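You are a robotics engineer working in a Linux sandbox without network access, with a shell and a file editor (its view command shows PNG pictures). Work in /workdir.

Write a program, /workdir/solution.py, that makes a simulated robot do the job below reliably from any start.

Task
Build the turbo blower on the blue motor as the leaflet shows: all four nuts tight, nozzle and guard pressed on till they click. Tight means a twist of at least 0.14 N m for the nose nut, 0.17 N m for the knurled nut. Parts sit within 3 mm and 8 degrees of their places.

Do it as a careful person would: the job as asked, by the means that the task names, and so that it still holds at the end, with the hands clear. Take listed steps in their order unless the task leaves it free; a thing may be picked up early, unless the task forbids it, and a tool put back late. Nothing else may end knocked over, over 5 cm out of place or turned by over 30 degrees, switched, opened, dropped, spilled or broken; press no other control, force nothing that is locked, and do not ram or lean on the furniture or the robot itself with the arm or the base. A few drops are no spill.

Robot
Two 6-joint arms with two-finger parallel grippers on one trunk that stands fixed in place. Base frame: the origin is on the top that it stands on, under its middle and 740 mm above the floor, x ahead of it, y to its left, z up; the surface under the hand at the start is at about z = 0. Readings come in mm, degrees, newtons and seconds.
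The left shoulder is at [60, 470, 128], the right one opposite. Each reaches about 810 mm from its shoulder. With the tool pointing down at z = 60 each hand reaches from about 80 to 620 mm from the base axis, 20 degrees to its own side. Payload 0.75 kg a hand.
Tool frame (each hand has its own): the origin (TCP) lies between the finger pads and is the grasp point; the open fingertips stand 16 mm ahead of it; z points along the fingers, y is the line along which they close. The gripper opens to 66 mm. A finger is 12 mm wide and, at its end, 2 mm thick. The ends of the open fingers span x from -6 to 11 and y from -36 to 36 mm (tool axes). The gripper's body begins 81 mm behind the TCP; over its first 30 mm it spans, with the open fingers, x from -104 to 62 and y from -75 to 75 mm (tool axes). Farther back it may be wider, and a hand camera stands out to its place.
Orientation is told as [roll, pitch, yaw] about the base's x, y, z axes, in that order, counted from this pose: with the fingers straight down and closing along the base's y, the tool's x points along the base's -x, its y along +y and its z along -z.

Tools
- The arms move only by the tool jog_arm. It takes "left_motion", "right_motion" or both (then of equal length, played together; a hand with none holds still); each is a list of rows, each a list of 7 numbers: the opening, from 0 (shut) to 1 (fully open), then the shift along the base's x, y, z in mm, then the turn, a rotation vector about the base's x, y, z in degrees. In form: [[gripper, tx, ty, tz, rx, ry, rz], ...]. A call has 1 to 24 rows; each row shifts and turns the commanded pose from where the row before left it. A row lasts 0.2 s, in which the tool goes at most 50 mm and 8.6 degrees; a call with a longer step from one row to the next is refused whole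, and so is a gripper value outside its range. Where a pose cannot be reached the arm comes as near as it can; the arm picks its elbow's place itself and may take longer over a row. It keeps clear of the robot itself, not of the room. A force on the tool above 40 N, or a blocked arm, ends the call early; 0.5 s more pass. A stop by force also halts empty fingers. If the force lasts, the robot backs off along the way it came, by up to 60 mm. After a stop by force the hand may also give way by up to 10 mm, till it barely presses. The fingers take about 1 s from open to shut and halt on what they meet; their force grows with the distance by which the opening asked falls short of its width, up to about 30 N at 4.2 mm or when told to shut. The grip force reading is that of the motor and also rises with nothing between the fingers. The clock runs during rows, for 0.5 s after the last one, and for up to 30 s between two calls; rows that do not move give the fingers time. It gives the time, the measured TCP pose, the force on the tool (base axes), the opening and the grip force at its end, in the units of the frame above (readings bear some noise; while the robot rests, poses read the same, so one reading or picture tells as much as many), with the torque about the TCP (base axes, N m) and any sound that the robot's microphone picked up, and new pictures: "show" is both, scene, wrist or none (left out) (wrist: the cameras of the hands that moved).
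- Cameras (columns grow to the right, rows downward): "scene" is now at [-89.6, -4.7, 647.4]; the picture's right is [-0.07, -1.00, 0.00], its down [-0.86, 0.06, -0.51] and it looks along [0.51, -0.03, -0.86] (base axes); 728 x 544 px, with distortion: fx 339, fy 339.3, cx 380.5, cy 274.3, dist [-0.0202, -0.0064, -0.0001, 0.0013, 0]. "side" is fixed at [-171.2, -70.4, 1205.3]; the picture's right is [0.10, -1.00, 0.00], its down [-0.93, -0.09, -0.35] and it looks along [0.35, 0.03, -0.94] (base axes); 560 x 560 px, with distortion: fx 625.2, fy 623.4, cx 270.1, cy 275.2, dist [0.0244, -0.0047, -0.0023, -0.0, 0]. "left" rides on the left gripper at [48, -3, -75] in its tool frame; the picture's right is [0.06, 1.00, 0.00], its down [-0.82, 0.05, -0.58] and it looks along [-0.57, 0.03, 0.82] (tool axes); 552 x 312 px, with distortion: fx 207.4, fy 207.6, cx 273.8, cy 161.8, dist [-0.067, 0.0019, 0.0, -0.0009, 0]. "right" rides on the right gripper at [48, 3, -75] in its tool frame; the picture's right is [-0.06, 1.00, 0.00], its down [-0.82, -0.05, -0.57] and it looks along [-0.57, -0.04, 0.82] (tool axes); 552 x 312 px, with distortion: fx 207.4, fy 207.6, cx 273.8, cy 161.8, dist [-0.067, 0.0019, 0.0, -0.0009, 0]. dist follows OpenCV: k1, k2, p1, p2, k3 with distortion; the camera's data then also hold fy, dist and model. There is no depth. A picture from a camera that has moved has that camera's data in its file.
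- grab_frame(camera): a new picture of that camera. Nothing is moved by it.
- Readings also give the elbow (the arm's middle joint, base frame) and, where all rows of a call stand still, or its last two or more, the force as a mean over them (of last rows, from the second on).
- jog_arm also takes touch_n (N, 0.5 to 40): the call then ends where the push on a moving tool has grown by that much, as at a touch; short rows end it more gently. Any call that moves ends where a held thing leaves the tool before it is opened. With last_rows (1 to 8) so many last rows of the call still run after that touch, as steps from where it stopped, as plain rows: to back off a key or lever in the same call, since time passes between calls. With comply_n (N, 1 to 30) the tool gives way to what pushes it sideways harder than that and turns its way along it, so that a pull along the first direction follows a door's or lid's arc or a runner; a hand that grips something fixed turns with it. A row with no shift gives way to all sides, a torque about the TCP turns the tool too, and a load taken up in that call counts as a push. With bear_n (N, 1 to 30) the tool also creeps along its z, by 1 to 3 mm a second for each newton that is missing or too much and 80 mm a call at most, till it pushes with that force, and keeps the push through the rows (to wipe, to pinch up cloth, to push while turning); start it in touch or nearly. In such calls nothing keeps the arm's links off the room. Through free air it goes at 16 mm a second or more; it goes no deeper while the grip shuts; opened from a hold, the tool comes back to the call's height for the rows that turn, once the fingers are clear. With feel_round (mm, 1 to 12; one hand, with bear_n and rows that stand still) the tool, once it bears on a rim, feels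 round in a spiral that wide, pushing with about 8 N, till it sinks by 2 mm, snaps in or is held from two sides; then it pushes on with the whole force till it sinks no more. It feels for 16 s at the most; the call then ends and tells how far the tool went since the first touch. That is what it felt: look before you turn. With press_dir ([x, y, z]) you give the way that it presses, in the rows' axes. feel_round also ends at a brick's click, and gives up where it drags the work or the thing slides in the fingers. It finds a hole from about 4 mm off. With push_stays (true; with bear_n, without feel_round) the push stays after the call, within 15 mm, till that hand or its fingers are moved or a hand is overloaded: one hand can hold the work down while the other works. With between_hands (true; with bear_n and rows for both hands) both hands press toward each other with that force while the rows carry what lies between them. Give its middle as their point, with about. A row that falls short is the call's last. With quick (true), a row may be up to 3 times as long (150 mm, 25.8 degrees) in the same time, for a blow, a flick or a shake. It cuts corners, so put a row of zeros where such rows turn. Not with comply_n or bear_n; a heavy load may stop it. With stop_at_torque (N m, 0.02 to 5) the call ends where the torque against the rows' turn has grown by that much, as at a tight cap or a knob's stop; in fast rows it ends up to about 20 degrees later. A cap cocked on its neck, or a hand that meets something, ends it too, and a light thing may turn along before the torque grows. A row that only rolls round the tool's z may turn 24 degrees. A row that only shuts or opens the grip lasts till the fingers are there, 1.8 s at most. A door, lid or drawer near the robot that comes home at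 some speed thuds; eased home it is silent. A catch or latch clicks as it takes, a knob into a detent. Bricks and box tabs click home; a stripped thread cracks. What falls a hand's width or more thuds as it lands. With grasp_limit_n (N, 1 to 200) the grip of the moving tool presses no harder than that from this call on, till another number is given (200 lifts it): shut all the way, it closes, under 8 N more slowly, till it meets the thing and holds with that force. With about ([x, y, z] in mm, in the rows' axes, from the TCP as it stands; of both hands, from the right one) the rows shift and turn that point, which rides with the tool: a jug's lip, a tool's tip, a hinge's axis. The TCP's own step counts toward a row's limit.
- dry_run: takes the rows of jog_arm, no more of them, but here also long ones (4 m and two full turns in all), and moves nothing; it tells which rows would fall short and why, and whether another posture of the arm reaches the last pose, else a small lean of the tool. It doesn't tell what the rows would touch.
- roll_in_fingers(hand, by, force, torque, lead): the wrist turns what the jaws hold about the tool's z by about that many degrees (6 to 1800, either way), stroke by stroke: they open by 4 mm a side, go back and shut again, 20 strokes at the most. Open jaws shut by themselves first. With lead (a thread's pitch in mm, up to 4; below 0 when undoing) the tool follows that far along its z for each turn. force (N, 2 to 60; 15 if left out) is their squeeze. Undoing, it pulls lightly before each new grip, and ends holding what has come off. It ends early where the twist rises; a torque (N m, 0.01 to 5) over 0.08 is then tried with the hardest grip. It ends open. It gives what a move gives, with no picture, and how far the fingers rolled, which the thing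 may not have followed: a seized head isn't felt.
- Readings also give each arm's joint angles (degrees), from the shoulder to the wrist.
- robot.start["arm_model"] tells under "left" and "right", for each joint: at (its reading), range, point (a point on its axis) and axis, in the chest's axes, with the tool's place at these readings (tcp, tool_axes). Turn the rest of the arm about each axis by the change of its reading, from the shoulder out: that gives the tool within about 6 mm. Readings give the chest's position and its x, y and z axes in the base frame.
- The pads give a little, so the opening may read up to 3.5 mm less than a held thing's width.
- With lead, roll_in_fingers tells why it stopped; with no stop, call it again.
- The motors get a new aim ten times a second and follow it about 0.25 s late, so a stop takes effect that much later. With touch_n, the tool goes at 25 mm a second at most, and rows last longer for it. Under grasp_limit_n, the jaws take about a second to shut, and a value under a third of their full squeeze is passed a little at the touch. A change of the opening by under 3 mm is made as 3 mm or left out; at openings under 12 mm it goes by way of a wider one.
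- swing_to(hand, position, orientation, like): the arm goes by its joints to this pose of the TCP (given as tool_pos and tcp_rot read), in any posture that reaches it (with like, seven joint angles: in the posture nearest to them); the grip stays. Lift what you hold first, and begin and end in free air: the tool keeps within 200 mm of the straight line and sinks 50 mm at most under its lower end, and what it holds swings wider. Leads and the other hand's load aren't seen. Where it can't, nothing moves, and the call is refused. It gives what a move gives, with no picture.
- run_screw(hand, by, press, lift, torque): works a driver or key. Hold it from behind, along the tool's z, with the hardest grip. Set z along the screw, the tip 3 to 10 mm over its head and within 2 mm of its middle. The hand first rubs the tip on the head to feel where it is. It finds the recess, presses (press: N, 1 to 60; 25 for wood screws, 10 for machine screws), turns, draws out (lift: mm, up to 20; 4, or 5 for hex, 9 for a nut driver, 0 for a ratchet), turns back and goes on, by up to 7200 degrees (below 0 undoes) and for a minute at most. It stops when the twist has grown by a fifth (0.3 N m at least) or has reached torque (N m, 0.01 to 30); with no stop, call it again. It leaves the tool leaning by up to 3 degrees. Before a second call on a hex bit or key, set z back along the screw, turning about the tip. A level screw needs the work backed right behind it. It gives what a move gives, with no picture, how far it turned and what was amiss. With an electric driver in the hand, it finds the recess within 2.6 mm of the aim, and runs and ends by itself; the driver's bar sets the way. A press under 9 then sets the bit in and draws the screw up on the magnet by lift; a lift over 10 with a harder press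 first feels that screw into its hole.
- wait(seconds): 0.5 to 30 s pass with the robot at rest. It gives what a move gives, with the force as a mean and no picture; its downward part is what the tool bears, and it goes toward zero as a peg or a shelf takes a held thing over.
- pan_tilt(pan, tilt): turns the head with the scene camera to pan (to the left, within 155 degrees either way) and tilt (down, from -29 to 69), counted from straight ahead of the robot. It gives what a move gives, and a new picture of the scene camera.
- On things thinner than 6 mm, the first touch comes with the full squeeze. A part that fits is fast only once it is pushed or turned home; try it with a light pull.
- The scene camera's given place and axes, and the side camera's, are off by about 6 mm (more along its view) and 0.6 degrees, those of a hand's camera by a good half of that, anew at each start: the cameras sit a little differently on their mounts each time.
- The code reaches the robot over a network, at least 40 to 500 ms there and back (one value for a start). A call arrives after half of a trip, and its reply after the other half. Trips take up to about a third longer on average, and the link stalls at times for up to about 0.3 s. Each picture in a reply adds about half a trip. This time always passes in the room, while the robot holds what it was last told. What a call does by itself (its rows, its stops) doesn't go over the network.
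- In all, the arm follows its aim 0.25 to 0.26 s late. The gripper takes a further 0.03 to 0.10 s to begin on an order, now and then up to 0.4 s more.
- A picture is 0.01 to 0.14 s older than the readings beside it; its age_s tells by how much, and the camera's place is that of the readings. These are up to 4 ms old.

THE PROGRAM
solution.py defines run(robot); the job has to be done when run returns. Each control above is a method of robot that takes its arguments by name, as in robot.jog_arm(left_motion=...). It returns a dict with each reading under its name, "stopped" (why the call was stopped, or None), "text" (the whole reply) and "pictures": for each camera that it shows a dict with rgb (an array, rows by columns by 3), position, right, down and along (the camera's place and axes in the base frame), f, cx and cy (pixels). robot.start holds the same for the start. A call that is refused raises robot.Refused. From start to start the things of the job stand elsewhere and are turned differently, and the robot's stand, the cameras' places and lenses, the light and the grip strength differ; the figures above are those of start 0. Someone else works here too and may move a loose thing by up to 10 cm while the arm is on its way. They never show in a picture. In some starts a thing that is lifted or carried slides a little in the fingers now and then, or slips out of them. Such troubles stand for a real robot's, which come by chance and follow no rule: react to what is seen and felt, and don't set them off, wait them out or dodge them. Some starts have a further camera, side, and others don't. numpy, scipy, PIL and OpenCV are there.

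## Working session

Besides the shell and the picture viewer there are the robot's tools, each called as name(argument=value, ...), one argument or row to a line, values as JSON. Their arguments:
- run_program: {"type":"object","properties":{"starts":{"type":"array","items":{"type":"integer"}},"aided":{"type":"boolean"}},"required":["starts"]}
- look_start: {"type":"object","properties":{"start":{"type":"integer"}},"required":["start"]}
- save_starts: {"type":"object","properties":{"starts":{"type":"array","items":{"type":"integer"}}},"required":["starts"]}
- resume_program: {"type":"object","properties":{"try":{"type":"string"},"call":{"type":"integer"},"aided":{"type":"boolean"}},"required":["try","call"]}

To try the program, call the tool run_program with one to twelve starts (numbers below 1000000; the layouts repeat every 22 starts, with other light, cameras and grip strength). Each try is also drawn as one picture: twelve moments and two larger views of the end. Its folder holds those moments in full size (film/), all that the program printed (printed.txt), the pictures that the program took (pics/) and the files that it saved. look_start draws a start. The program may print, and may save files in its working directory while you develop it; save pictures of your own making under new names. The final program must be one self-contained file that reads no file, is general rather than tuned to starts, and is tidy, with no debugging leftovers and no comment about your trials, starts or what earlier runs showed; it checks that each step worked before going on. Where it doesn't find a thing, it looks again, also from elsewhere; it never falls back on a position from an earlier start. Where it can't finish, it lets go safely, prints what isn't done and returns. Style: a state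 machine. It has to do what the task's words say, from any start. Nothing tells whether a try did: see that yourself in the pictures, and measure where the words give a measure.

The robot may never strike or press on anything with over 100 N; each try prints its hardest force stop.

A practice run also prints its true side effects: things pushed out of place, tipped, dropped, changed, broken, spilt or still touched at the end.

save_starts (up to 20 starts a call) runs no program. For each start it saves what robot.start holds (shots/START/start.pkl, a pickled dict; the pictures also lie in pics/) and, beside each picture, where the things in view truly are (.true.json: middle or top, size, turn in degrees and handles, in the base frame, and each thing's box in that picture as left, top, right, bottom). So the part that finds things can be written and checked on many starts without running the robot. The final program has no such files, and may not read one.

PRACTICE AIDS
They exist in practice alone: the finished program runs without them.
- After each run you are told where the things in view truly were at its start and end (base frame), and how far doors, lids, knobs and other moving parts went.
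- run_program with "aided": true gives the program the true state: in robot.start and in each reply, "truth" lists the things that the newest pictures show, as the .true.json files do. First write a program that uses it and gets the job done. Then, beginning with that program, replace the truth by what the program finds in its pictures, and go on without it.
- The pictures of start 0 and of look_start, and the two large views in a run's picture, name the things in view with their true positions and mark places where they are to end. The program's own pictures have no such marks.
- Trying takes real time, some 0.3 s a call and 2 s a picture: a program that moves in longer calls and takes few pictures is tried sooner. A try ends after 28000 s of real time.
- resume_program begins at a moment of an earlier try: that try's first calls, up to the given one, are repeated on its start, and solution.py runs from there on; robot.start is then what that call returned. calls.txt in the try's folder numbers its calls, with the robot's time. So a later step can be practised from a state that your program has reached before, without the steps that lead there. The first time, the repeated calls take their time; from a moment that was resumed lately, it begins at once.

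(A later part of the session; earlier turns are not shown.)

```bash
cd /workdir && cat src/e_arm.py src/f_room.py
```

```text
# ---------------------------------------------------------------- an arm

SHOULDERS = {"left": np.array([60.0, 470.0, 128.0]), "right": np.array([60.0, -470.0, 128.0])}
MIRROR = {"left": np.array([-1, 1, 1, -1, 1, -1]), "right": np.ones(6)}
UPPER_ARM, FOREARM, HAND = np.array([60.0, 0.0, 300.0]), 300.0, 199.7
JOINT_LOW, JOINT_HIGH = np.array([-120, -85, 25, -120, 15, -166]), np.array([120, 66, 166, 120, 117, 166])
FRICTION = np.array([0.15, 1.12, 0.35, 0.12, 0.2, 0.18])  # degrees by which each joint trails its aim
TURNAROUND = np.array([0.05, 0.1, 0.15, 0.1, 0.1, 0.1])  # travel over which that allowance changes sides
SAG = np.array([0, 2.45, 0.9, 0, 0, 0])  # degrees for each metre of lever
FULL_OPENING = 66.0
FINGER_LINES = np.array([(8.51, 0.11, 16), (-1.64, -0.08, 16), (-18.31, 4.56, -30), (13.21, 13.67, -10.32)])


def about(axis, angles):
    return Rotation.from_rotvec(np.multiply.outer(angles, np.eye(3)[axis]), degrees=True).as_matrix()


def chain(side, joints):
    """The elbow, the wrist and the tool's pose at these joint angles (one set or many)."""
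    q = np.moveaxis(joints * MIRROR[side], -1, 0)
    upper = about(2, q[0]) @ about(1, q[1])
    fore = upper @ about(1, q[2])
    tool = np.zeros((*fore.shape[:-2], 4, 4))
    tool[..., :3, :3] = fore @ about(2, q[3]) @ about(1, q[4]) @ about(2, q[5])
    elbow = SHOULDERS[side] + upper @ UPPER_ARM
    wrist = elbow + FOREARM * fore[..., 2]
    tool[..., :3, 3], tool[..., 3, 3] = wrist + HAND * tool[..., :3, 2], 1
    return elbow, wrist, tool


def forward(side, joints):
    return chain(side, joints)[2]


def inverse(side, tool):
    """Joint angles with the elbow up; for a pose that is too far, those of the stretched arm."""
    wrist = tool[..., :3, 3] - HAND * tool[..., :3, 2] - SHOULDERS[side]
    upper, crank = norm(UPPER_ARM), np.arctan2(UPPER_ARM[0], UPPER_ARM[2])
    bend = np.arccos(np.clip((norm(wrist) ** 2 - upper ** 2 - FOREARM ** 2) / (2 * upper * FOREARM), -1, 1))
    waist = np.degrees(np.arctan2(wrist[..., 1], wrist[..., 0]))
    shoulder = np.degrees(np.arctan2(norm(wrist[..., :2]), wrist[..., 2]) - crank
                          - np.arctan2(FOREARM * np.sin(bend), upper + FOREARM * np.cos(bend)))
    elbow = np.degrees(bend + crank)
    m = np.swapaxes(about(2, waist) @ about(1, shoulder + elbow), -1, -2) @ tool[..., :3, :3]
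    hand = np.degrees([np.arctan2(m[..., 1, 2], m[..., 0, 2]), np.arccos(np.clip(m[..., 2, 2], -1, 1)),
                       np.arctan2(m[..., 2, 1], -m[..., 2, 0])])
    return np.stack([waist, shoulder, elbow, *hand], -1) * MIRROR[side]


def finger_edges(width):
    """The outline of both fingers as the hand's camera sees it, in the tool's frame."""
    parts = []
    for flip in (np.array([1, 1, 1]), np.array([1, -1, 1])):
        near, far, far_root, near_root = (FINGER_LINES + (0, width / 2, 0)) * flip
        parts += [Edges.line(far, far + 0.75 * (far_root - far), (-1, -1, 0) * flip, DARK, 1.5),
                  Edges.line(near, near_root, flip, DARK, 1.8), Edges.line(near, far, (0, -1, 1) * flip, DARK, 2.0)]
    return Edges.join(parts)


def finger_hulls(width):
    near, far, far_root, near_root = FINGER_LINES + (0, width / 2, 0)
    corners = np.array([near, far, far + 1.9 * (far_root - far), near + 2.4 * (near_root - near),
                        (30, width / 2 + 28, -50), (-30, width / 2 + 28, -70)])
    return [corners, corners * (1, -1, 1)]


class Halted(Exception):
    """A move ended early."""


class Arm:
    """One arm. Poses are true ones: the readings, corrected by the joints' zero errors once those are known."""

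    def __init__(self, robot, side):
        self.robot, self.side = robot, side
        self.offsets = np.zeros(6)
        self.lean, self.trim = np.zeros(6), np.zeros(6)
        self.read(robot.start)
        self.nominal_mount = inv(self.reading) @ View(robot.start["pictures"][side]).pose
        self.mount = self.nominal_mount
        self.opening = FULL_OPENING
        self.squeeze = None
        self.aim, self.goal, self.aim_known = self.reading, self.joints, False

    def read(self, reply):
        roll, pitch, yaw = reply[self.side + "_tcp_rot"]
        self.reading = pose(rz(yaw) @ ry(pitch) @ rx(roll) @ DOWN, reply[self.side + "_tool_pos"])
        self.joints = inverse(self.side, self.reading)
        self.width = reply[self.side + "_gripper_width"]
        self.reply = reply

    @property
    def tool(self):
        return self.tool_at(self.joints)

    def tool_at(self, joints):
        return forward(self.side, joints + self.offsets)

    def solve(self, tools):
        return inverse(self.side, tools) - self.offsets

    def strain(self, tools):
        """How awkward each pose is for the arm: 0 for an easy one, infinite for one that it cannot take."""
        joints = self.solve(tools)
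        room = np.minimum(joints - JOINT_LOW, JOINT_HIGH - joints)
        room[..., 2] = np.minimum(room[..., 2], joints[..., 2] + self.offsets[2] - JOINT_LOW[2])
        near_limit = np.clip(1 - room / (10, 8, 22, 40, 12, 16), 0, 1)
        return np.where((room > 0).all(-1), near_limit ** 2 @ (1, 1, 2, 1, 1, 1), np.inf)

    def aim_for(self, joints):
        """The pose to command so that the soft joints come to rest at these angles, coming from the last goal."""
        self.lean = np.clip(self.lean + (joints - self.goal) / TURNAROUND, -1, 1)
        self.goal = joints
        elbow, _, tool = chain(self.side, joints)
        reach = [norm((point - SHOULDERS[self.side])[:2]) for point in (tool[:3, 3], elbow)]
        levers = np.array([0, reach[0], reach[0] - np.sign(joints[1] + 11.3) * reach[1], 0, 0, 0]) / 1000
        return forward(self.side, joints + FRICTION * self.lean - SAG * levers)

    def row(self, step=np.zeros(6)):
        return [float(np.clip((self.opening + 0.8) / 67.3, 0, 1)) if 0 < self.opening < 65 else float(self.opening > 0),
                *map(float, step)]

    def send(self, rows, look=False, **options):
        """Play rows; if they end early or the robot moves the aim itself, start afresh from the measured pose."""
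        if self.squeeze:
            options["grasp_limit_n"], self.squeeze = self.squeeze, None
        while rows:
            now, rows = rows[:24], rows[24:]
            self.read(self.robot.jog_arm(**{self.side + "_motion": now}, **options,
                                         show="wrist" if look and not rows else "none"))
            reason = self.reply["stopped"] or ("out of reach" if "out of reach" in self.reply["text"] else None)
            if reason or "bear_n" in options:
                self.forget_aim()
            if reason and "feel_round" not in options:
                raise Halted(reason)
        return self.view(self.reply) if look else None

    def forget_aim(self):
        self.aim, self.goal, self.aim_known = self.reading, self.joints, False
        self.lean, self.trim = np.zeros(6), np.zeros(6)

    def fix_aim(self):
        """In free air, give the arm an absolute aim, so that it is known again."""
        self.aim = self.aim_for(self.joints)
        yaw, pitch, roll = Rotation.from_matrix(self.aim[:3, :3] @ DOWN).as_euler("ZYX", degrees=True)
        self.read(self.robot.swing_to(hand=self.side, position=self.aim[:3, 3].tolist(),
                                      orientation=[float(roll), float(pitch), float(yaw)],
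                                      like=list(self.reply[self.side + "_joint angles"])))
        self.aim_known = True

    def follow(self, path, rest=1, **options):
        """Go through these joint angles, one to a row."""
        rows = []
        for joints in path:
            aim = self.aim_for(joints)
            step = np.r_[aim[:3, 3] - self.aim[:3, 3], turn_vector(aim[:3, :3] @ self.aim[:3, :3].T)]
            count = int(max(norm(step[:3]) / 49, norm(step[3:]) / 8.5)) + 1
            rows += [self.row(step / count)] * count
            self.aim = aim
        return self.send(rows + [self.row()] * rest, **options)

    def slide(self, tool, pace=12.0, **options):
        """Go straight to a pose nearby, by pace mm a row, keeping the trim that settle has found."""
        start = self.tool_at(self.goal - self.trim)
        step = untwist(inv(start) @ tool)
        count = int(max(norm(step[:3]) / pace, norm(step[3:]) / 5)) + 1
        tools = np.array([start @ twist(step * (i + 1) / count) for i in range(count)])
        return self.follow(self.solve(tools) + self.trim, **options)

    def settle(self, tool, point, across, along=1.0, tries=6):
        """Nudge the arm till a point of the tool's frame is where that pose puts it, across and along the vertical."""
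        for attempt in range(tries + 1):
            miss = carry(tool, point) - carry(self.tool, point)
            askew = norm(turn_vector(inv(self.tool) @ tool)) > 0.9
            if (norm(miss[:2]) < across and abs(miss[2]) < along and not askew) or attempt == tries:
                return miss
            if attempt and norm(miss) > 9:
                raise Halted("the %s arm does not come to its aim" % self.side)
            miss[2] *= abs(miss[2]) > 0.7 * along
            change = self.solve(tool if askew else shift(*miss) @ self.tool) - self.joints
            self.trim = self.trim + change
            self.follow([self.goal + change])

    def grip(self, opening, squeeze=None, **options):
        self.opening, self.squeeze = opening, squeeze
        return self.send([self.row()] * 3, **options)

    def view(self, reply):
        view = View(reply["pictures"][self.side])
        view.joints = inverse(self.side, view.pose @ inv(self.nominal_mount))
        view.tool = self.tool_at(view.joints)
        view.pose = view.tool @ self.mount
        view.covered = view.cover([carry(view.tool, hull) for hull in finger_hulls(self.width)], 3)
        return view

    def look(self):
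        return self.send([self.row()], look=True)


# ---------------------------------------------------------------- the room and the ways through it

def solid(points):
    """The upright cylinder or box round these points: x, y, the way of a side, half sides, radius, bottom, top."""
    flat = points[:, :2].astype(np.float32)
    middle, sides, angle = cv2.minAreaRect(flat)
    centre, radius = cv2.minEnclosingCircle(flat)
    heights = points[:, 2].min(), points[:, 2].max()
    if np.pi * radius ** 2 < sides[0] * sides[1]:
        return [*centre, 1, 0, 0, 0, radius, *heights]
    return [*middle, *spokes(angle)[:2], sides[0] / 2, sides[1] / 2, 0, *heights]


def distances(solids, points):
    """From each point to each solid; negative inside."""
    x, y, cos, sin, half_x, half_y, radius, bottom, top = solids.T.astype(np.float32)
    points = points.astype(np.float32)[..., None]
    dx, dy = points[..., 0, :] - x, points[..., 1, :] - y
    a, b = np.abs(dx * cos + dy * sin) - half_x, np.abs(dy * cos - dx * sin) - half_y
    flat = np.hypot(np.maximum(a, 0), np.maximum(b, 0)) + np.minimum(np.maximum(a, b), 0) - radius
    rise = np.maximum(bottom - points[..., 2, :], points[..., 2, :] - top)
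    return np.hypot(np.maximum(flat, 0), np.maximum(rise, 0)) + np.minimum(np.maximum(flat, rise), 0)


def hand_balls(opening):
    """Balls (x, y, z, radius) that fill the hand, in the tool's frame."""
    finger = [((0, 3.5, 7), 1.2, 14.5, 1.6), ((-2, 3, 8), 3.3, 8, 2.7), ((-3.5, 7), 5.8, 0, 4.4), ((-6, 7), 8.5, -10, 6.3),
              ((-11, 7), 12, -22, 8.5), ((-16, 9), 15.5, -36, 10), ((-19, 0, 17), 17, -50, 11.5), ((-12, 8), 17, -64, 12)]
    balls = [(x, side * (opening / 2 + y), z, radius) for xs, y, z, radius in finger for x in xs for side in (-1, 1)]
    balls += [(x, y, -87, 17) for x in (-13, 13) for y in (-62, -41, -20, 0, 20, 41, 62)]
    balls += [(48, 0, -79, 12), (33, 0, -82, 6), (-88, -10, -110, 25), (-88, 10, -110, 25), (-50, 0, -118, 14),
              (0, 0, -120, 35), (0, 0, -160, 38), (0, 0, -200, 38)]
    return np.array(balls, float)


def load_balls(kind, hold):
    """Points all over a held part, as balls without a radius."""
    points = np.concatenate([np.concatenate([hull, hull[::2] - (hull[::2] - hull.mean(0)) * (0.55, 0.55, 0)])
                             for hull in kind.hulls])
    return np.c_[carry(hold, points), np.zeros(len(points))]


def placed(frames, balls):
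    return np.einsum("...ij,nj->...ni", frames[..., :3, :3], balls[:, :3]) + frames[..., None, :3, 3]


def gaps(solids, frames, balls):
    """For each pose of these balls, the least room that they have; the fingers' ends may come close to the bench."""
    centres = placed(frames, balls)
    gap = (centres[..., 2] - balls[:, 3] + 7 * (balls[:, 3] < 5)).min(-1)
    if centres.size and len(solids):
        low, high = centres.reshape(-1, 3).min(0), centres.reshape(-1, 3).max(0)
        near = solids[distances(solids, (low + high) / 2) < norm(high - low) / 2 + 50]
        if len(near):
            gap = np.minimum(gap, (distances(near, centres).min(-1) - balls[:, 3]).min(-1))
    return gap


ROBOT_HULLS = [drum(56, 0, 30)] + [drum(34, z, z + 100) - (0.2 * z + 10, 0, 0) for z in range(0, 700, 100)] + [
    hull + (*shoulder[:2], 0) for shoulder in SHOULDERS.values()
    for hull in (drum(110, 0, 22), drum(68, 0, 170), block((-200, 0), (-62, 62), (0, 80)))]
MOTOR_HULLS = [drum(PLATE_RADIUS + 0.5, -13, 0), drum(64, -PLATE_HEIGHT, -13),
               block((-86, 86), (-86, 86), (-PLATE_HEIGHT, 12 - PLATE_HEIGHT))]
SPIKE_HULLS = [drum(4, 0, SHAFT_TOP)] + [carry(stud, drum(4.5, 0, STUD_TOP)) for stud in STUDS]


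class Room:
    """What is known to stand on the bench."""

    def __init__(self):
        self.motor = None
        self.furniture = []
        self.loose, self.built = [], []

    def motor_hulls(self):
        return [carry(self.motor, hull) for hull in MOTOR_HULLS + SPIKE_HULLS]

    def solids(self, without=None):
        hulls = ROBOT_HULLS + self.furniture + self.motor_hulls()
        hulls += [hull for thing in self.loose + self.built if thing is not without for hull in thing.hulls]
        return np.array([solid(hull) for hull in hulls])


class Blocked(Exception):
    """There is no way to do what was planned."""


def raised(arm, joints, level):
    """The same posture with the tool at this level or above, drawn in if the arm would be stretched."""
    tool = arm.tool_at(joints)
    if tool[2, 3] >= level:
        return joints
    tool = shift(z=level - tool[2, 3]) @ tool
    wrist = tool[:3, 3] - HAND * tool[:3, 2] - SHOULDERS[arm.side]
    excess = norm(wrist[:2]) - np.sqrt(max(595 ** 2 - wrist[2] ** 2, 1))
    return np.clip(arm.solve(shift(*-max(excess, 0) * unit(wrist[:2])) @ tool), JOINT_LOW, JOINT_HIGH)


def spaced(arm, corners, pace):
    """Joint angles along straight lines through the corners, one set to a row, starting and ending gently."""
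    fine = np.concatenate([np.linspace(a, b, 24) for a, b in zip(corners, corners[1:])])
    tools = arm.tool_at(fine)
    turns = np.degrees(Rotation.from_matrix(tools[1:, :3, :3] @ np.swapaxes(tools[:-1, :3, :3], 1, 2)).magnitude())
    steps = np.maximum(norm(np.diff(tools[:, :3, 3], axis=0)), np.maximum(5.4 * turns, 4 * np.abs(np.diff(fine, axis=0)).max(1)))
    way = np.r_[0, np.cumsum(steps + 1e-6)]
    marks = [0.0]
    while marks[-1] < way[-1]:
        marks.append(marks[-1] + min(pace, 14 + 0.8 * marks[-1], 8 + 0.4 * (way[-1] - marks[-1])))
    return np.stack([np.interp(np.array(marks) * way[-1] / marks[-1], way, angles) for angles in fine.T], 1)


def route(arm, solids, goal, balls, margin=22.0):
    """The lowest way to these joint angles that keeps the margin, or near its ends as much of it as there is."""
    start = arm.goal - arm.trim
    best, most = None, -np.inf
    for level in (0, 70, 110, 150, 190, 230, 270, 320):
        corners = [start, raised(arm, start, level), raised(arm, goal, level), goal]
        path = spaced(arm, corners, 12)
        elbow, wrist, tools = chain(arm.side, path + arm.offsets)
        forearm = elbow + (wrist - elbow) * np.linspace(0.1, 0.9, 5)[:, None, None]
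        gap = np.minimum(gaps(solids, tools, balls), distances(solids, forearm).min((0, 2)) - 36)
        from_ends = [norm(tools[:, :3, 3] - tools[end, :3, 3]) for end in (0, -1)]
        needed = np.minimum(margin, np.minimum(gap[0] + 0.1 * from_ends[0], gap[-1] + 0.1 * from_ends[1]) - 3)
        spare = (gap - needed).min()
        if spare > most and (spare >= 0 or gap.min() > min(gap[0], gap[-1], 6) - 2):
            best, most = corners, spare
        if spare >= 0:
            break
    if best is None:
        raise Blocked("no clear way for the %s arm" % arm.side)
    return spaced(arm, best, 40)[1:]
```

```bash
cd /workdir && cat src/g_cal.py src/h_plan.py
```

```text
# ---------------------------------------------------------------- finding the motor, and the arms' errors by it

def grid_of(half, step):
    marks = np.arange(-(half // step), half // step + 1) * step
    return np.stack([*np.meshgrid(marks, marks), np.zeros((len(marks),) * 2)], -1).reshape(-1, 3)


def shifted(frame, offsets):
    frames = np.repeat(frame[None], len(offsets), 0)
    frames[:, :3, 3] += offsets
    return frames


def find_plate(view, guess, half, depths=(0,)):
    """The motor's slotted plate within so many mm of a guess: first its rim, then its slots, then both together."""
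    frames = shifted(guess, np.concatenate([grid_of(half, 3) + depth * UP for depth in depths]))
    scores = edge_scores(view, Edges.circle(PLATE_RADIUS, 0, GREY, 14), frames)
    best = Fit(guess)
    for _ in range(4):
        rim = frames[scores.argmax()]
        scores[norm(frames[:, :3, 3] - rim[:3, 3]) < 9] = -1
        turned = np.concatenate([shifted(rim @ pose(rz(yaw)), grid_of(6, 2)) for yaw in range(-24, 25, 2)])
        start = turned[edge_scores(view, SLOT_EDGES[::3], turned).argmax()]
        fit = fit_shape(view, PLATE, start, PLATE_SPREAD, (6, 6, 5, 4, 3, 2, 1.5, 1.5))
        best = max(best, fit, key=lambda f: f.share)
        if best.share > 0.85:
            break
    return best


PLATE_SPREAD = np.array([8, 8, 12, 4, 4, 4])
MOUNT_SPREAD = np.array([3, 3, 3, 0.4, 0.4, 0.4])
ARM_SPREAD = np.r_[np.full(6, 2.0), MOUNT_SPREAD]


def weighting(information, spread, floor):
    """The matrix that scales a pose's error by how well a fit has told it."""
    covariance = np.linalg.inv(information + 0.01 * np.eye(6)) * np.outer(spread, spread) + np.diag(np.square(floor))
    return np.linalg.cholesky(np.linalg.inv(covariance)).T


class Calibration:
    """The joints' zero errors, the cameras' seats and the motor's place, from views of the plate and the fingers."""

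    def __init__(self, arms, room):
        self.arms, self.room = arms, room
        self.first_guess = untwist(room.motor)[[0, 1, 5]]
        self.unknowns = np.zeros(27)  # per arm six joints and six for the camera, then the motor's x, y and yaw
        self.plates, self.fingers = [], []

    def unpack(self, unknowns, arm):
        own = unknowns[12 * self.arms.index(arm):][:12] * ARM_SPREAD
        x, y, yaw = self.first_guess + unknowns[24:] * (8, 8, 2)
        return own[:6], arm.nominal_mount @ twist(own[6:]), pose(rz(yaw), (x, y, PLATE_HEIGHT))

    def plate_errors(self, unknowns, arm, joints, seen):
        offsets, mount, motor = self.unpack(unknowns, arm)
        errors = inv(motor) @ forward(arm.side, joints + offsets) @ mount @ seen
        return np.c_[errors[:, :3, 3], Rotation.from_matrix(errors[:, :3, :3]).as_rotvec(degrees=True)]

    def residuals(self, unknowns):
        parts = [unknowns]
        for arm in self.arms:
            own = [entry[1:] for entry in self.plates if entry[0] is arm]
            if own:
                joints, seen, weights = map(np.array, zip(*own))
                parts.append(np.einsum("nij,nj->ni", weights, self.plate_errors(unknowns, arm, joints, seen)).ravel())
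        for arm, seat, weight in self.fingers:
            parts.append(weight @ untwist(inv(self.unpack(unknowns, arm)[1]) @ seat))
        return np.concatenate(parts)

    def solve(self):
        self.unknowns = least_squares(self.residuals, self.unknowns, 3)
        for arm in self.arms:
            arm.offsets, arm.mount, self.room.motor = self.unpack(self.unknowns, arm)

    def add_plate(self, arm, view):
        known = sum(entry[0] is arm for entry in self.plates)
        fit = find_plate(view, self.room.motor, *((18,) if known > 2 else (66, (-24, -12, 0, 12, 24))))
        if fit.share < 0.7 or fit.count < 90:
            return False
        weight = weighting(fit.information, PLATE_SPREAD, (0.15, 0.15, 0.15, 0.06, 0.06, 0.04))
        self.plates.append((arm, view.joints, inv(view.pose) @ fit.pose, weight))
        self.solve()
        return True

    def add_fingers(self, arm, views):
        """In the mean of several pictures only the fingers are sharp, and they show where the camera sits."""
        view = copy.copy(views[0])
        view.colour, view.pose = np.mean([v.colour for v in views], 0), np.eye(4)
        fingers = Drawing(finger_edges(arm.width).moved(inv(arm.mount)))
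        fit = fit_shape(view, fingers, np.eye(4), MOUNT_SPREAD, (8, 7, 6, 5, 4, 3, 2, 1.5), covered=0 * view.covered)
        if fit.share > 0.6:
            weight = weighting(fit.information, MOUNT_SPREAD, (0.12, 0.12, 0.12, 0.01, 0.01, 0.01))
            self.fingers.append((arm, arm.mount @ inv(fit.pose), weight))
            self.solve()

    def viewpoints(self, arm, count):
        """Postures that see the whole plate and tell the most, the first of them from well above it."""
        random = np.random.default_rng(0)
        size = 6000
        yaw, pitch, roll = random.uniform((-150, -50, -35), (150, 65, 35), (size, 3)).T
        tools = np.tile(np.eye(4), (size, 1, 1))
        tools[:, :3, :3] = about(2, yaw) @ about(1, pitch) @ about(0, roll) @ DOWN
        sight = np.c_[random.uniform((-0.7, -0.45), (0.7, -0.2), (size, 2)), np.ones(size)]
        distance = random.uniform(170, 380, size)
        spot = carry(arm.mount, unit(sight) * distance[:, None])
        tools[:, :3, 3] = self.room.motor[:3, 3] - np.einsum("nij,nj->ni", tools[:, :3, :3], spot)
        cameras = tools @ arm.mount
        steep = unit(cameras[:, :3, 3] - self.room.motor[:3, 3])[:, 2]
        keep = (arm.strain(tools) < 0.5) & (steep > 0.7) & (tools[:, 1, 3] * np.sign(SHOULDERS[arm.side][1]) > -150)
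        keep[keep] = gaps(self.room.solids(), tools[keep], hand_balls(FULL_OPENING)) > 45
        lens = arm.view(self.room.start)
        seen = np.linalg.inv(cameras[keep]) @ self.room.motor
        whole = lens.shows(lens.lens(placed(seen, PLATE.fixed.points[::5]))).mean(1) > 0.72
        joints, seen = arm.solve(tools[keep][whole]), seen[whole]
        distance, steep, height = distance[keep][whole], steep[keep][whole], tools[keep][whole][:, 2, 3]
        slopes = np.stack([self.plate_errors(self.unknowns + 1e-3 * e, arm, joints, seen) for e in np.eye(27)], -1) / 1e-3
        slopes /= np.outer(0.5 + (distance / 250) ** 2 / 2, (0.2, 0.2, 0.3, 0.12, 0.12, 0.06))[..., None]
        chosen, information = [], np.eye(27)
        for turn_number in range(count):
            gain = np.linalg.slogdet(information + np.swapaxes(slopes, 1, 2) @ slopes)[1]
            gain[chosen] = 0
            chosen.append((gain if turn_number else steep + np.minimum(height, 290) / 300).argmax())
            information = information + slopes[chosen[-1]].T @ slopes[chosen[-1]]
        tour = chosen[:1]
        while len(tour) < count:
            tour.append(min(set(chosen) - set(tour), key=lambda i: norm(joints[i] - joints[tour[-1]])))
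        return arm.tool_at(joints[tour])
# ---------------------------------------------------------------- the leaflet's steps, and how to hold each part

def tipped(back, tilt, height):
    """A vane's pose in its slot's frame, its thin end drawn back from the slot's, tipped down and at this height."""
    return shift(back - 15, 0, height) @ pose(ry(-tilt)) @ shift(15)


class Step:
    """One part to fit. seats: its poses on the motor, of which any free one will do. It first meets the motor
    `entry` mm above its seat, and the fingers can bring it down to `lowest` mm above it."""

    def __init__(self, kind, seats, entry, lowest=0.0, twist_needed=0.0, clicks=False):
        self.kind, self.seats, self.entry, self.lowest = kind, seats, entry, lowest
        self.twist_needed, self.clicks = twist_needed, clicks
        self.lead_in = tipped(8, 7, entry + 5) if kind is VANE else shift(z=entry + 5)


def on_shaft(kind, height, **options):
    return Step(kind, [shift(z=height)], SHAFT_TOP - height, **options)


STEPS = ([on_shaft(BEARING, -34.5, lowest=6), on_shaft(COLLAR, -12.5)]
         + [Step(VANE, [slot @ shift(z=-6.5) for slot in SLOTS], 6.5)] * 7
         + [on_shaft(IMPELLER, 3.2), on_shaft(SLEEVE, 48), on_shaft(NOSE_NUT, 62.8, twist_needed=0.14),
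            on_shaft(CASING, 0)]
         + [Step(KNURLED_NUT, [stud @ shift(z=LUG_TOP) for stud in STUDS], STUD_TOP - LUG_TOP, twist_needed=0.17)] * 3
         + [Step(NOZZLE, [shift(z=INLET_TOP - 9)], 9, clicks=True), Step(GUARD, [shift(z=INLET_TOP + 22)], 4, clicks=True)])
BACK_OFF = 55.0
TURNS = np.array([pose(rz(angle)) for angle in range(0, 360, 15)])


class Grips:
    """The ways to hold a kind of part, as the tool's poses in its frame. The tool comes from one of its sides,
    slanting about the line along which the fingers close, and in a tight place also rolled."""

    def __init__(self, kind):
        nut = kind in (NOSE_NUT, KNURLED_NUT)
        sides = [a + b for a in range(0, 360, 90) for b in (-20, 0, 20)] if kind is VANE else range(0, 360, 15)
        steepest = 140 if len(kind.rests) > 1 else 50
        slants = sorted([*range(-steepest, steepest + 1, 10), -5, 5])
        rolls = (-24, -12, 0, 12, 24) if kind.width < 40 else (0,)
        self.side, self.slant, self.roll = np.reshape(np.meshgrid(sides, slants, rolls), (3, -1))
        askew = np.abs(wrap(4 * self.side) / 4) * (kind is VANE)
        self.lengthwise = (kind is VANE) & (np.abs(np.sin(np.radians(self.side))) > 0.7)
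        self.widths = np.where(self.lengthwise, 30, kind.width + askew / 4)
        self.plain = (self.roll == 0) & (askew == 0)
        self.fitting = self.plain & ~self.lengthwise & (np.abs(self.slant) <= (10 if nut else 40))
        self.risk = (self.roll / 12) ** 2 + askew / 10 * (1 + 3 * self.lengthwise) + self.lengthwise
        wide = kind.points[norm(kind.points[:, :2]) > self.widths.max() / 2 + 3]
        shelf = wide[:, 2].max() + 3.5 if len(wide) else -9
        dip = 5 * np.abs(np.sin(np.radians(self.slant))) + kind.width / 2 * np.abs(np.sin(np.radians(self.roll)))
        self.tools = np.tile(np.eye(4), (len(self.side), 1, 1))
        self.tools[:, :3, :3] = about(2, self.side) @ about(1, self.slant) @ about(0, self.roll) @ DOWN
        self.tools[:, 2, 3] = np.maximum(kind.tips + 2, shelf + dip)
        self.risk[self.tools[:, 2, 3] > kind.height - 2] = np.inf
        self.tools = self.tools @ shift(0 if nut else -3, 0, -14)


GRIPS = {kind: Grips(kind) for kind in KINDS}


def opening_for(width):
    return min(width + 12, FULL_OPENING)


def tilt_of(tools):
    return np.degrees(np.arccos(np.clip(-tools[..., 2, 2], -1, 1)))


def tightness(gap):
    return np.where(gap > 0.8, 4 * np.clip(1 - gap / 9, 0, 1) ** 2, np.inf)


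def off_the_bench(tools, width):
    """The same poses, raised as far as needed to keep the fingertips' corners just over the bench."""
    corners = block((-1.6, 8.5), (-width / 2 - 1, width / 2 + 1), (16,))
    tools = tools.copy()
    tools[..., 2, 3] += np.maximum(0.2 - placed(tools, corners)[..., 2].min(-1), 0)
    return tools


def reach_costs(arm, solids, tools, opening, outside=None):
    """How awkward it is to work in each of these poses and to come straight from a pose outside; infinite if impossible."""
    outside = tools @ shift(z=-BACK_OFF) if outside is None else outside
    costs = np.where(tilt_of(tools) < 62, (tilt_of(tools) / 35) ** 2, np.inf)
    away = lambda share: (tools + share * (outside - tools))[np.isfinite(costs)]
    for share, weight in ((0, 1), (1, 0.5)):
        if np.isfinite(costs).any():
            costs[np.isfinite(costs)] += weight * arm.strain(away(share))
    gap = np.min([gaps(solids, away(share), hand_balls(opening)) for share in (0, 0.15, 0.35, 0.6, 1)], 0)
    costs[np.isfinite(costs)] += tightness(gap)
    return costs


def stances(kind, frame):
    """The poses that describe a part as it lies: a reversible one may count either end as its top."""
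    other = frame @ pose(rx(180), kind.height * UP)
    return [stance for stance in (frame, other)[:1 + kind.reversible] if stance[2, 2] > -0.7]


class Choice:
    """An arm, its tool's pose and the part's pose that goes with it."""

    def __init__(self, cost=np.inf, arm=None, tool=None, part=None, width=0.0, seat=None):
        self.cost, self.arm, self.tool, self.part, self.width, self.seat = cost, arm, tool, part, width, seat

    def __lt__(self, other):
        return self.cost < other.cost


class Planner:
    """Chooses how to take a loose part, and where to put it: into a seat, or onto the bench to be taken anew."""

    def __init__(self, arms, room, step, seats, thing):
        self.arms, self.step, self.kind, self.thing = arms, step, step.kind, thing
        self.solids = room.solids(without=thing)
        self.seats = [(seat, room.motor @ seat) for seat in seats]
        self.grips = grips = GRIPS[self.kind]
        self.fitting = {arm: np.full(len(grips.tools), np.inf) for arm in arms}
        for arm, fitting in self.fitting.items():
            fitting[grips.fitting] = np.min([self.seat_costs(arm, frame, grips.tools[grips.fitting])
                                             for _, frame in self.seats], 0)
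            for slant in set(grips.slant) if self.kind.round else ():
                fitting[grips.fitting & (grips.slant == slant)] = fitting[grips.slant == slant].min()
        self.detour = min(fitting.min() for fitting in self.fitting.values()) + 2 + 2 * thing.moves

    def seat_costs(self, arm, parts, tools):
        """parts: poses of the seated part; tools: poses of the tool in the part's frame."""
        lift = max(self.step.lowest, 9 - self.kind.tips - self.step.seats[0][2, 3])
        return 2 * reach_costs(arm, self.solids, shift(z=lift) @ parts @ tools, self.kind.width + 3,
                               shift(z=7) @ parts @ self.step.lead_in @ tools)

    def grip(self, frame, arms=None, plain=False):
        grips, choices = self.grips, [Choice()]
        standing = (tilt_of(grips.tools) / 35) ** 2 + tightness(gaps([], grips.tools, hand_balls(30)))
        standing = np.where(tilt_of(grips.tools) < 62, standing, 9).clip(0, 9)
        for arm, stance, width in itertools.product(arms or self.arms, stances(self.kind, frame), set(grips.widths)):
            tools = stance @ grips.tools
            level = np.abs(tools[:, 2, 1]) < np.sin(np.radians(np.abs(grips.roll) + 9))
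            these = np.flatnonzero((grips.widths == width) & level & (grips.plain if plain else ~grips.plain))
            tools = off_the_bench(tools[these], width)
            costs = (reach_costs(arm, self.solids, tools, opening_for(width))
                     + (grips.risk + np.minimum(self.fitting[arm], self.detour + standing))[these])
            if len(costs):
                choices.append(Choice(costs.min(), arm, tools[costs.argmin()], stance, width))
        return min(choices)

    def take(self):
        choice = self.grip(self.thing.pose, plain=True)
        return choice if choice.cost < self.detour + 1 else min(choice, self.grip(self.thing.pose))

    def into_seat(self, arm, hold):
        choices = [Choice()]
        slant = tilt_of(inv(hold))
        lengthwise = self.kind is VANE and abs(hold[1, 0]) > 0.5
        if slant < (14 if self.step.twist_needed else 46) and not lengthwise:
            for seat, frame in self.seats:
                parts = frame @ (TURNS if self.kind.round else TURNS[:1])
                costs = self.seat_costs(arm, parts, inv(hold))
                choices.append(Choice(costs.min(), arm, parts[costs.argmin()] @ inv(hold), parts[costs.argmin()], seat=seat))
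        return min(choices)

    def free_spots(self, arm):
        """Places on the bench with room for the part and the fingers, well apart, the most handy first."""
        spots = grid_of(450, 15) + (300, 0, 0)
        spots = spots[(spots[:, 0] > 60) & (spots[:, 0] < 460)]
        room = distances(self.solids, spots[:, None] + np.outer((5, 40, 75), UP)).min((1, 2)) - self.kind.radius
        spots, room = spots[room > 12], room[room > 12]
        far = {other: norm(spots[:, :2] - SHOULDERS[other.side][:2]) for other in self.arms}
        stretch = {other: np.clip((d - 430) / 110, 0, None) ** 2 + np.clip((280 - d) / 60, 0, None) ** 2
                   for other, d in far.items()}
        worry = (stretch[arm] + np.min([stretch[other] + min(self.fitting[other].min(), 20) for other in self.arms], 0)
                 + 4 * np.clip(1 - room / 80, 0, 1) ** 2 + norm(spots - arm.tool[:3, 3]) / 600)
        chosen = []
        for spot in spots[np.argsort(worry)]:
            if all(norm(spot - other) > 45 for other in chosen):
                chosen.append(spot)
                yield spot

    def onto_bench(self, arm, hold, width):
        choices = [Choice()]
        for number, spot in enumerate(self.free_spots(arm)):
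            for rest in self.kind.rests:
                parts = shift(*spot) @ TURNS @ self.kind.resting(rest)
                if self.kind.round and rest is not UPRIGHT:
                    parts = parts @ pose(rz(bearing_of(-hold[1, :2]) + 90))
                    parts = np.concatenate([parts, parts @ pose(rz(180))])
                tools = parts @ inv(hold)
                costs = reach_costs(arm, self.solids, tools, opening_for(width))
                for i in np.argsort(costs)[:1 if self.kind.round and rest is UPRIGHT else 6]:
                    if np.isfinite(costs[i]):
                        choices.append(Choice(costs[i] + self.grip(parts[i], plain=True).cost, arm, tools[i], parts[i]))
                if np.isfinite(min(choices).cost):
                    break
            if number >= (2 if np.isfinite(min(choices).cost) else 12):
                break
        return min(choices)

    def put(self, arm, hold, width):
        choice = self.into_seat(arm, hold)
        if choice.cost > self.detour + 0.5:
            aside = self.onto_bench(arm, hold, width)
            aside.cost += 2 + 2 * self.thing.moves
            choice = min(choice, aside)
        return choice
```

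```bash
cd /workdir && cat src/k_look.py src/m_build.py; for f in build.py devlog.py devtruth.py devexp.py devtail.py; do echo "#### $f"; cat $f; done
```

```text
# ---------------------------------------------------------------- a close look at one part

def sharpen(view, kind, frame, doubt, covered=None):
    """Fit a part that rests on the bench, within so many mm of a guess."""
    turning = not kind.round or frame[2, 2] < 0.9
    middle = shift(*carry(frame, kind.middle))
    starts = []
    for yaw in (-12, -6, 0, 6, 12) if turning else (0,):
        turned = middle @ pose(rz(yaw)) @ inv(middle) @ frame
        edges = kind.shape.edges(carry(inv(turned), view.pose[:3, 3]))
        frames = shifted(turned, grid_of(doubt, 1.5))
        scores = edge_scores(view, edges[::len(edges.points) // 70 + 1], frames, covered)
        starts.append((scores.max(), frames[scores.argmax()]))
    start = max(starts, key=lambda entry: entry[0])[1]
    spread = spread_about(shift(*carry(start, kind.middle)), start, (2, 2, 0.4, 0.2, 0.2, 6 if turning else 0.01))
    return fit_shape(view, kind.shape, start, spread, (4, 3, 2, 1.5, 1.5), covered)


def in_hand(view, kind, hold):
    """Fit a part that the fingers hold; they hide nothing of what lies between them."""
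    guess = view.tool @ hold
    between = view.cover([carry(guess, kind.hulls[0])], 3, onto=0 * view.covered)
    spread = spread_about(view.tool @ shift(3, 0, 14), guess, (1, 0.5, 0.4, 0.7, 0.7, 2))
    return fit_shape(view, kind.shape, guess, spread, (6, 5, 4, 3, 2, 1.5, 1.5), view.covered & ~between)
# ---------------------------------------------------------------- the job

class State(enum.Enum):
    SURVEY, CALIBRATE, NEXT, SEARCH, APPROACH, GRASP, CARRY, SET_DOWN, INSERT, TIGHTEN, PRESS, RELEASE, FINISH, DONE = range(14)


PARKED = {side: pose(DOWN, (290, shoulder[1], 290)) for side, shoulder in SHOULDERS.items()}


class Builder:
    """The state machine; each state is the method of its name and returns the next state."""

    def __init__(self, robot):
        self.robot = robot
        self.arms = [Arm(robot, side) for side in SHOULDERS]
        self.room = Room()
        self.room.start = robot.start
        self.state = State.SURVEY
        self.steps, self.filled = list(STEPS), []
        self.arm = self.thing = self.choice = self.hold = None
        self.width = 0.0

    def run(self):
        while self.state is not State.DONE:
            self.state = getattr(self, self.state.name.lower())()

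    @property
    def step(self):
        return self.steps[0]

    def planner(self, thing):
        seats = [seat for seat in self.step.seats if not any(np.allclose(seat[:2], taken[:2]) for kind, taken in self.filled
                                                              if kind is thing.kind)]
        return Planner(self.arms, self.room, self.step, seats, thing)

    def go(self, arm, tool, opening=None, margin=22.0, look=False):
        """Bring a hand to a pose through free air, the other one out of its way first."""
        for other in self.arms:
            if other is not arm and abs(other.tool[1, 3]) < 400 and tool is not PARKED[arm.side]:
                self.go(other, PARKED[other.side], FULL_OPENING)
        if not arm.aim_known:
            arm.fix_aim()
        holding = self.hold is not None and arm is self.arm
        balls = hand_balls(max(arm.width, opening or 0))
        if holding:
            balls = np.concatenate([balls, load_balls(self.thing.kind, self.hold)])
        path = route(arm, self.room.solids(without=self.thing if holding else None), arm.solve(tool), balls, margin)
        arm.trim, arm.opening = np.zeros(6), arm.opening if opening is None else opening
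        return arm.follow(path, rest=2, look=look)

    def calibrate(self):
        calibration = Calibration(self.arms, self.room)
        for arm in self.arms:
            calibration.add_plate(arm, arm.view(self.robot.start))
            views = []
            for tool in calibration.viewpoints(arm, 10):
                views.append(self.go(arm, tool, margin=40, look=True))
                calibration.add_plate(arm, views[-1])
            calibration.add_fingers(arm, views)
        self.calibration = calibration
        return State.NEXT

    def next(self):
        if not self.steps:
            return State.FINISH
        things = [thing for thing in self.room.loose if thing.kind is self.step.kind]
        if not things:
            return State.SEARCH
        self.thing = min(things, key=lambda thing: self.planner(thing).take().cost)
        return State.APPROACH

    def approach(self):
        thing = self.thing
        choice = self.choice = self.planner(thing).take()
        self.arm = choice.arm
        view = self.go(self.arm, choice.tool @ shift(z=-BACK_OFF), opening_for(choice.width), look=True)
        fit = sharpen(view, thing.kind, choice.part, thing.doubt)
        moved = untwist(inv(choice.part) @ fit.pose)
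        thing.pose, thing.doubt = fit.pose, 3
        if norm(moved[:3]) > 6 or norm(moved[3:]) > 8:
            return State.APPROACH
        choice.tool, choice.part = fit.pose @ inv(choice.part) @ choice.tool, fit.pose
        return State.GRASP

    def grasp(self):
        arm, choice, kind = self.arm, self.choice, self.thing.kind
        tips = np.array([3, 0, 14.0])
        near = choice.tool @ shift(z=-(kind.height - kind.tips + 6))
        arm.slide(near)
        arm.settle(near, tips, 1.8, 4)
        arm.slide(choice.tool, 6)
        arm.settle(choice.tool, tips, 1.5, 1.5)
        arm.grip(0, 14 if kind is BEARING else 200)
        hold = inv(arm.tool) @ choice.part
        hold[1, 3] -= carry(hold, (kind.tips + 2) * UP)[1]
        lifted = shift(z=5) @ arm.tool_at(arm.goal - arm.trim)
        arm.slide(lifted, 3, rest=0)
        view = arm.slide(lifted @ shift(z=5 - BACK_OFF), look=True)
        fit = in_hand(view, kind, hold)
        self.hold, self.width = inv(view.tool) @ fit.pose, choice.width
        return State.CARRY

    def carry(self):
        arm = self.arm
        choice = self.choice = self.planner(self.thing).put(arm, self.hold, self.width)
        outside = shift(z=18) if choice.seat is None else self.step.lead_in
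        view = self.go(arm, shift(z=7) @ choice.part @ outside @ inv(self.hold), look=True)
        self.hold = inv(view.tool) @ in_hand(view, self.thing.kind, self.hold).pose
        choice.tool = choice.part @ inv(self.hold)
        return State.SET_DOWN if choice.seat is None else State.INSERT

    def set_down(self):
        arm, choice = self.arm, self.choice
        foot = self.hold[:3, 3]
        arm.slide(shift(z=4) @ choice.tool, 8)
        arm.settle(shift(z=4) @ choice.tool, foot, 2.0, 1.0)
        arm.slide(shift(z=-1.5) @ choice.tool, 2)
        arm.grip(opening_for(self.width))
        self.thing.pose = shift(*(carry(arm.tool, foot) - choice.part[:3, 3]) * (1, 1, 0)) @ choice.part
        self.thing.moves += 1
        self.hold = None
        arm.slide(arm.tool @ shift(z=-BACK_OFF))
        return State.APPROACH

    def height(self):
        """How far the held part is above its seat."""
        return (self.arm.tool @ self.hold)[2, 3] - self.choice.part[2, 3]

    def insert(self):
        arm, step = self.arm, self.step
        above = lambda height: shift(z=height) @ self.choice.tool
        foot = self.hold[:3, 3]
        lead_in = self.choice.part @ step.lead_in @ inv(self.hold)
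        arm.slide(lead_in, 5)
        arm.settle(lead_in, foot, 1.0 if step.kind is VANE else 0.7, 3.5)
        if step.kind is VANE:
            for back, tilt, height in ((8, 7, 1), (-4, 7, 0), (-3, 0, -3), (0, 0, -3)):
                arm.slide(self.choice.part @ tipped(back, tilt, height) @ inv(self.hold), 2.5)
            return State.RELEASE
        arm.slide(above(step.entry - 7), 2)
        if self.height() > step.entry - 2.5:
            arm.send([arm.row()] * 3, bear_n=4, feel_round=3, press_dir=[0, 0, -1])
        if step.twist_needed:
            return State.TIGHTEN
        if self.height() > step.lowest + 1:
            arm.slide(above(step.lowest - 3), 5)
        return State.PRESS if step.clicks else State.RELEASE

    def release(self):
        arm, step = self.arm, self.step
        arm.grip(min(self.width + 8, FULL_OPENING))
        self.hold = None
        arm.slide(shift(z=step.entry + 20) @ self.choice.tool, 8, look=True)
        self.thing.pose = self.choice.part
        self.room.loose.remove(self.thing)
        self.room.built.append(self.thing)
        self.filled.append((step.kind, self.choice.seat))
        self.steps.pop(0)
        return State.NEXT

    def finish(self):
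        for arm in self.arms:
            self.go(arm, PARKED[arm.side], FULL_OPENING)
        return State.DONE
#### build.py
import sys,glob,json,os
# usage: build.py final | build.py [k=v ...]
src='\n\n'.join(open(f).read().strip('\n')+'\n' for f in sorted(glob.glob('/workdir/src/*.py')))
if sys.argv[1:]==['final']: open('/workdir/solution.py','w').write(src); sys.exit()
cfg={}
for a in sys.argv[1:]:
    k,v=a.split('=',1); cfg[k]=int(v) if v.lstrip('-').isdigit() else v
if 'from' in cfg:
    from u import rundir
    n,call=cfg['from'].split(':'); d=rundir(n); f=sorted(glob.glob(d+'/ck_%04d_*.pkl'%int(call)),key=os.path.getmtime)[0 if cfg.get('first',1) else -1]; cfg['ckpt']=f; cfg['call']=int(call); print(f)
parts=[src]+[open('/workdir/'+f).read() for f in('devlog.py','devtruth.py')]+['CFG=%r\n'%cfg,open('/workdir/'+cfg.get('exp','devexp')+'.py').read(),open('/workdir/devtail.py').read()]
open('/workdir/solution.py','w').write('\n'.join(parts)); compile('\n'.join(parts),'solution.py','exec')
#### devlog.py
import pickle as _pk, os as _os, time as _tm, glob as _gl
class Logged:
    def __init__(s,robot):
        s._r=robot; s.Refused=robot.Refused; s._f=open('log.pkl','wb'); s._seen=set(); s.n=0
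        s.start=robot.start; s._put('start',{},robot.start,0)
    def _put(s,name,kw,r,dt):
        new=sorted(set(_gl.glob('pics/*.png'))-s._seen); s._seen|=set(new)
        d=dict(r); P={}
        for c,p in (r.get('pictures') or {}).items():
            f=[x for x in new if x.endswith('_'+c+'.png')]
            P[c]={k:v for k,v in p.items() if k!='rgb'}; P[c]['file']=f[-1] if f else None; p['file']=P[c]['file']
        d['pictures']=P
        _pk.dump(dict(n=s.n,name=name,kw=kw,r=d,dt=dt),s._f); s._f.flush()
    def note(s,tag,**kw):
        _pk.dump(dict(n=s.n,name='note',tag=tag,kw=kw),s._f); s._f.flush()
    def __getattr__(s,name):
        def call(**kw):
            t=_tm.time(); r=getattr(s._r,name)(**kw); s.n+=1; s._put(name,kw,r,_tm.time()-t); return r
        return call
#### devtruth.py
TRUE_NAMES={'foil bearing':BEARING,'thrust collar':COLLAR,'small impeller':IMPELLER,'spacer sleeve':SLEEVE,'diffuser vane':VANE,'scroll casing':CASING,'nose nut':NOSE_NUT,'knurled nut':KNURLED_NUT}
def true_thing(t):
    k=TRUE_NAMES[t['name']]; x,y,z=t['centre']; yaw=t['yaw']
    if k is CASING: x,y=t['handles'][0][:2]; yaw-=90
    if t['tilt']>45 and t['tilt']<135: R=rz(yaw)@k.rests[-1]
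    else: R=rz(yaw)
    T=k.resting(R,x,y); T[2,3]+=t['foot_top_z'][0] if t['foot_top_z'][0]>3 or t['foot_top_z'][0]<-3 else 0
    return Thing(k,T,3)
#### devexp.py
class Dev(Builder):
    def stop(s): return len(s.steps)<=CFG.get('until',-1) or s.state.name in CFG.get('stop','')
    def survey(s):
        v=View(s.robot.start['pictures']['scene']); f=find_plate(v,shift(310,0,PLATE_HEIGHT),170); p=v.on_level(v.pixels(f.pose[:3,3]),PLATE_HEIGHT)[0]
        s.room.motor=shift(*p); s.room.furniture=[block((495,650),(-50,420),(0,290)),block((355,405),(p[1]+160,p[1]+410),(0,10))]
        seen={}
        for t in s.robot.start['truth']: seen[t['name'],tuple(t['centre'])]=t
        s.room.loose=[true_thing(t) for t in seen.values()]+[Thing(NOZZLE,shift(256,-451,0),15),Thing(GUARD,shift(515,-434,0),15)]
        for t in s.room.loose: t.doubt=max(t.doubt,8)
        return State.CALIBRATE
#### devtail.py
import pickle, traceback, io, os, time
np.set_printoptions(precision=2,suppress=True,linewidth=200)
_G=globals()
def _named():
    d={}
    for k,v in list(_G.items()):
        if isinstance(v,type) and v.__module__==_G.get('__name__') or isinstance(v,Kind): d[id(v)]=('g',k)
    for i,s in enumerate(STEPS): d.setdefault(id(s),('s',i))
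    for s in State: d[id(s)]=('e',s.name)
    return d
class _P(pickle.Pickler):
    def persistent_id(s,o):
        if o is s.robot: return ('r',0)
        if o is s.start: return ('start',0)
        if isinstance(o,View): return ('none',0)
        return s.names.get(id(o))
class _U(pickle.Unpickler):
    def persistent_load(s,p):
        return {'g':lambda:_G[p[1]],'s':lambda:STEPS[p[1]],'e':lambda:State[p[1]],'r':lambda:s.robot,'start':lambda:s.robot.start,'none':lambda:None}[p[0]]()
def dump_state(b,f):
    for a in b.arms: a.reply={k:v for k,v in a.reply.items() if k!='pictures'}
    with open(f,'wb') as h: p=_P(h); p.robot=b.robot; p.start=b.room.start if hasattr(b.room,'start') else b.robot.start; p.names=_named(); p.dump({k:v for k,v in b.__dict__.items() if not callable(v) or k=='robot'})
def load_state(b,f):
    with open(f,'rb') as h: u=_U(h); u.robot=b.robot; b.__dict__.update(u.load())
LOG=None
_view_init=View.__init__
def _vi(s,p): _view_init(s,p); s.pic={k:v for k,v in p.items() if k!='rgb'}
View.__init__=_vi
def _logged_fit(name):
    f=_G[name]
    def g(view,kind,*a,**k):
        r=f(view,kind,*a,**k)
        if LOG: LOG.note('fit',fn=name,kind=kind.name,pic=view.pic,cam=view.pose,tool=getattr(view,'tool',None),pose=r.pose,share=r.share,count=r.count,args=[x for x in a if np.size(x)<100],covered=np.packbits(view.covered))
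        print('   %s %s share %.2f n %d'%(name,kind.name,r.share,r.count),untwist(inv(a[0])@(inv(view.tool)@r.pose if name=='in_hand' else r.pose)))
        return r
    _G[name]=g
for _n in ('sharpen','in_hand'): _logged_fit(_n)
_send=Arm.send
def _s(arm,rows,look=False,**o):
    try: return _send(arm,rows,look,**o)
    finally:
        b=BUILDER; extra=''
        if b.hold is not None and b.arm is arm and b.choice is not None and b.state.name not in('GRASP',): extra='rel %s'%untwist(inv(b.choice.part)@arm.tool@b.hold)
        elif b.state.name=='GRASP': extra='rel %s'%untwist(inv(b.choice.tool)@arm.tool)
        r=arm.reply; t=r['text']; snd=[l for l in t.split('\n') if any(w in l.lower() for w in('sound','heard','felt','feel','click'))]
        print('     #%d %s rows %d w %.1f gf %.0f F %s %s %s %s'%(LOG.n,arm.side[0],len(rows),arm.width,r[arm.side+'_grip_force'],np.round(r[arm.side+'_contact_force']),extra,o or '',(r['stopped'] or '').replace('; the commanded pose is now the measured one','')[:150]),*[x for x in snd if 'stopped' not in x],r.get('the %s tool went since the first touch'%arm.side,''))
Arm.send=_s
def run(robot):
    global LOG,BUILDER
    import sys
    out=sys.stdout; sys.stdout=open('trace.txt','w',buffering=1)
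    LOG=robot=Logged(robot); b=BUILDER=Dev.__new__(Dev)
    if CFG.get('ckpt'):
        b.robot=robot; load_state(b,CFG['ckpt']); robot.n=CFG['call']
        for a in b.arms: a.read(robot.start)
    else: b.__init__(robot)
    try:
        while b.state is not State.DONE:
            dump_state(b,'ck_%04d_%s.pkl'%(robot.n,b.state.name)); t=time.process_time()
            print('#%d %s %s left %d'%(robot.n,b.state.name,b.step.kind.name if b.steps else '',len(b.steps)))
            if b.stop(): break
            b.state=b.one() if hasattr(b,'one') else getattr(b,b.state.name.lower())()
    except Exception:
        traceback.print_exc(file=sys.stdout); traceback.print_exc(limit=-2,file=out)
    sys.stdout=out; print('end',b.state.name,'left',len(b.steps),'calls',robot.n)
```

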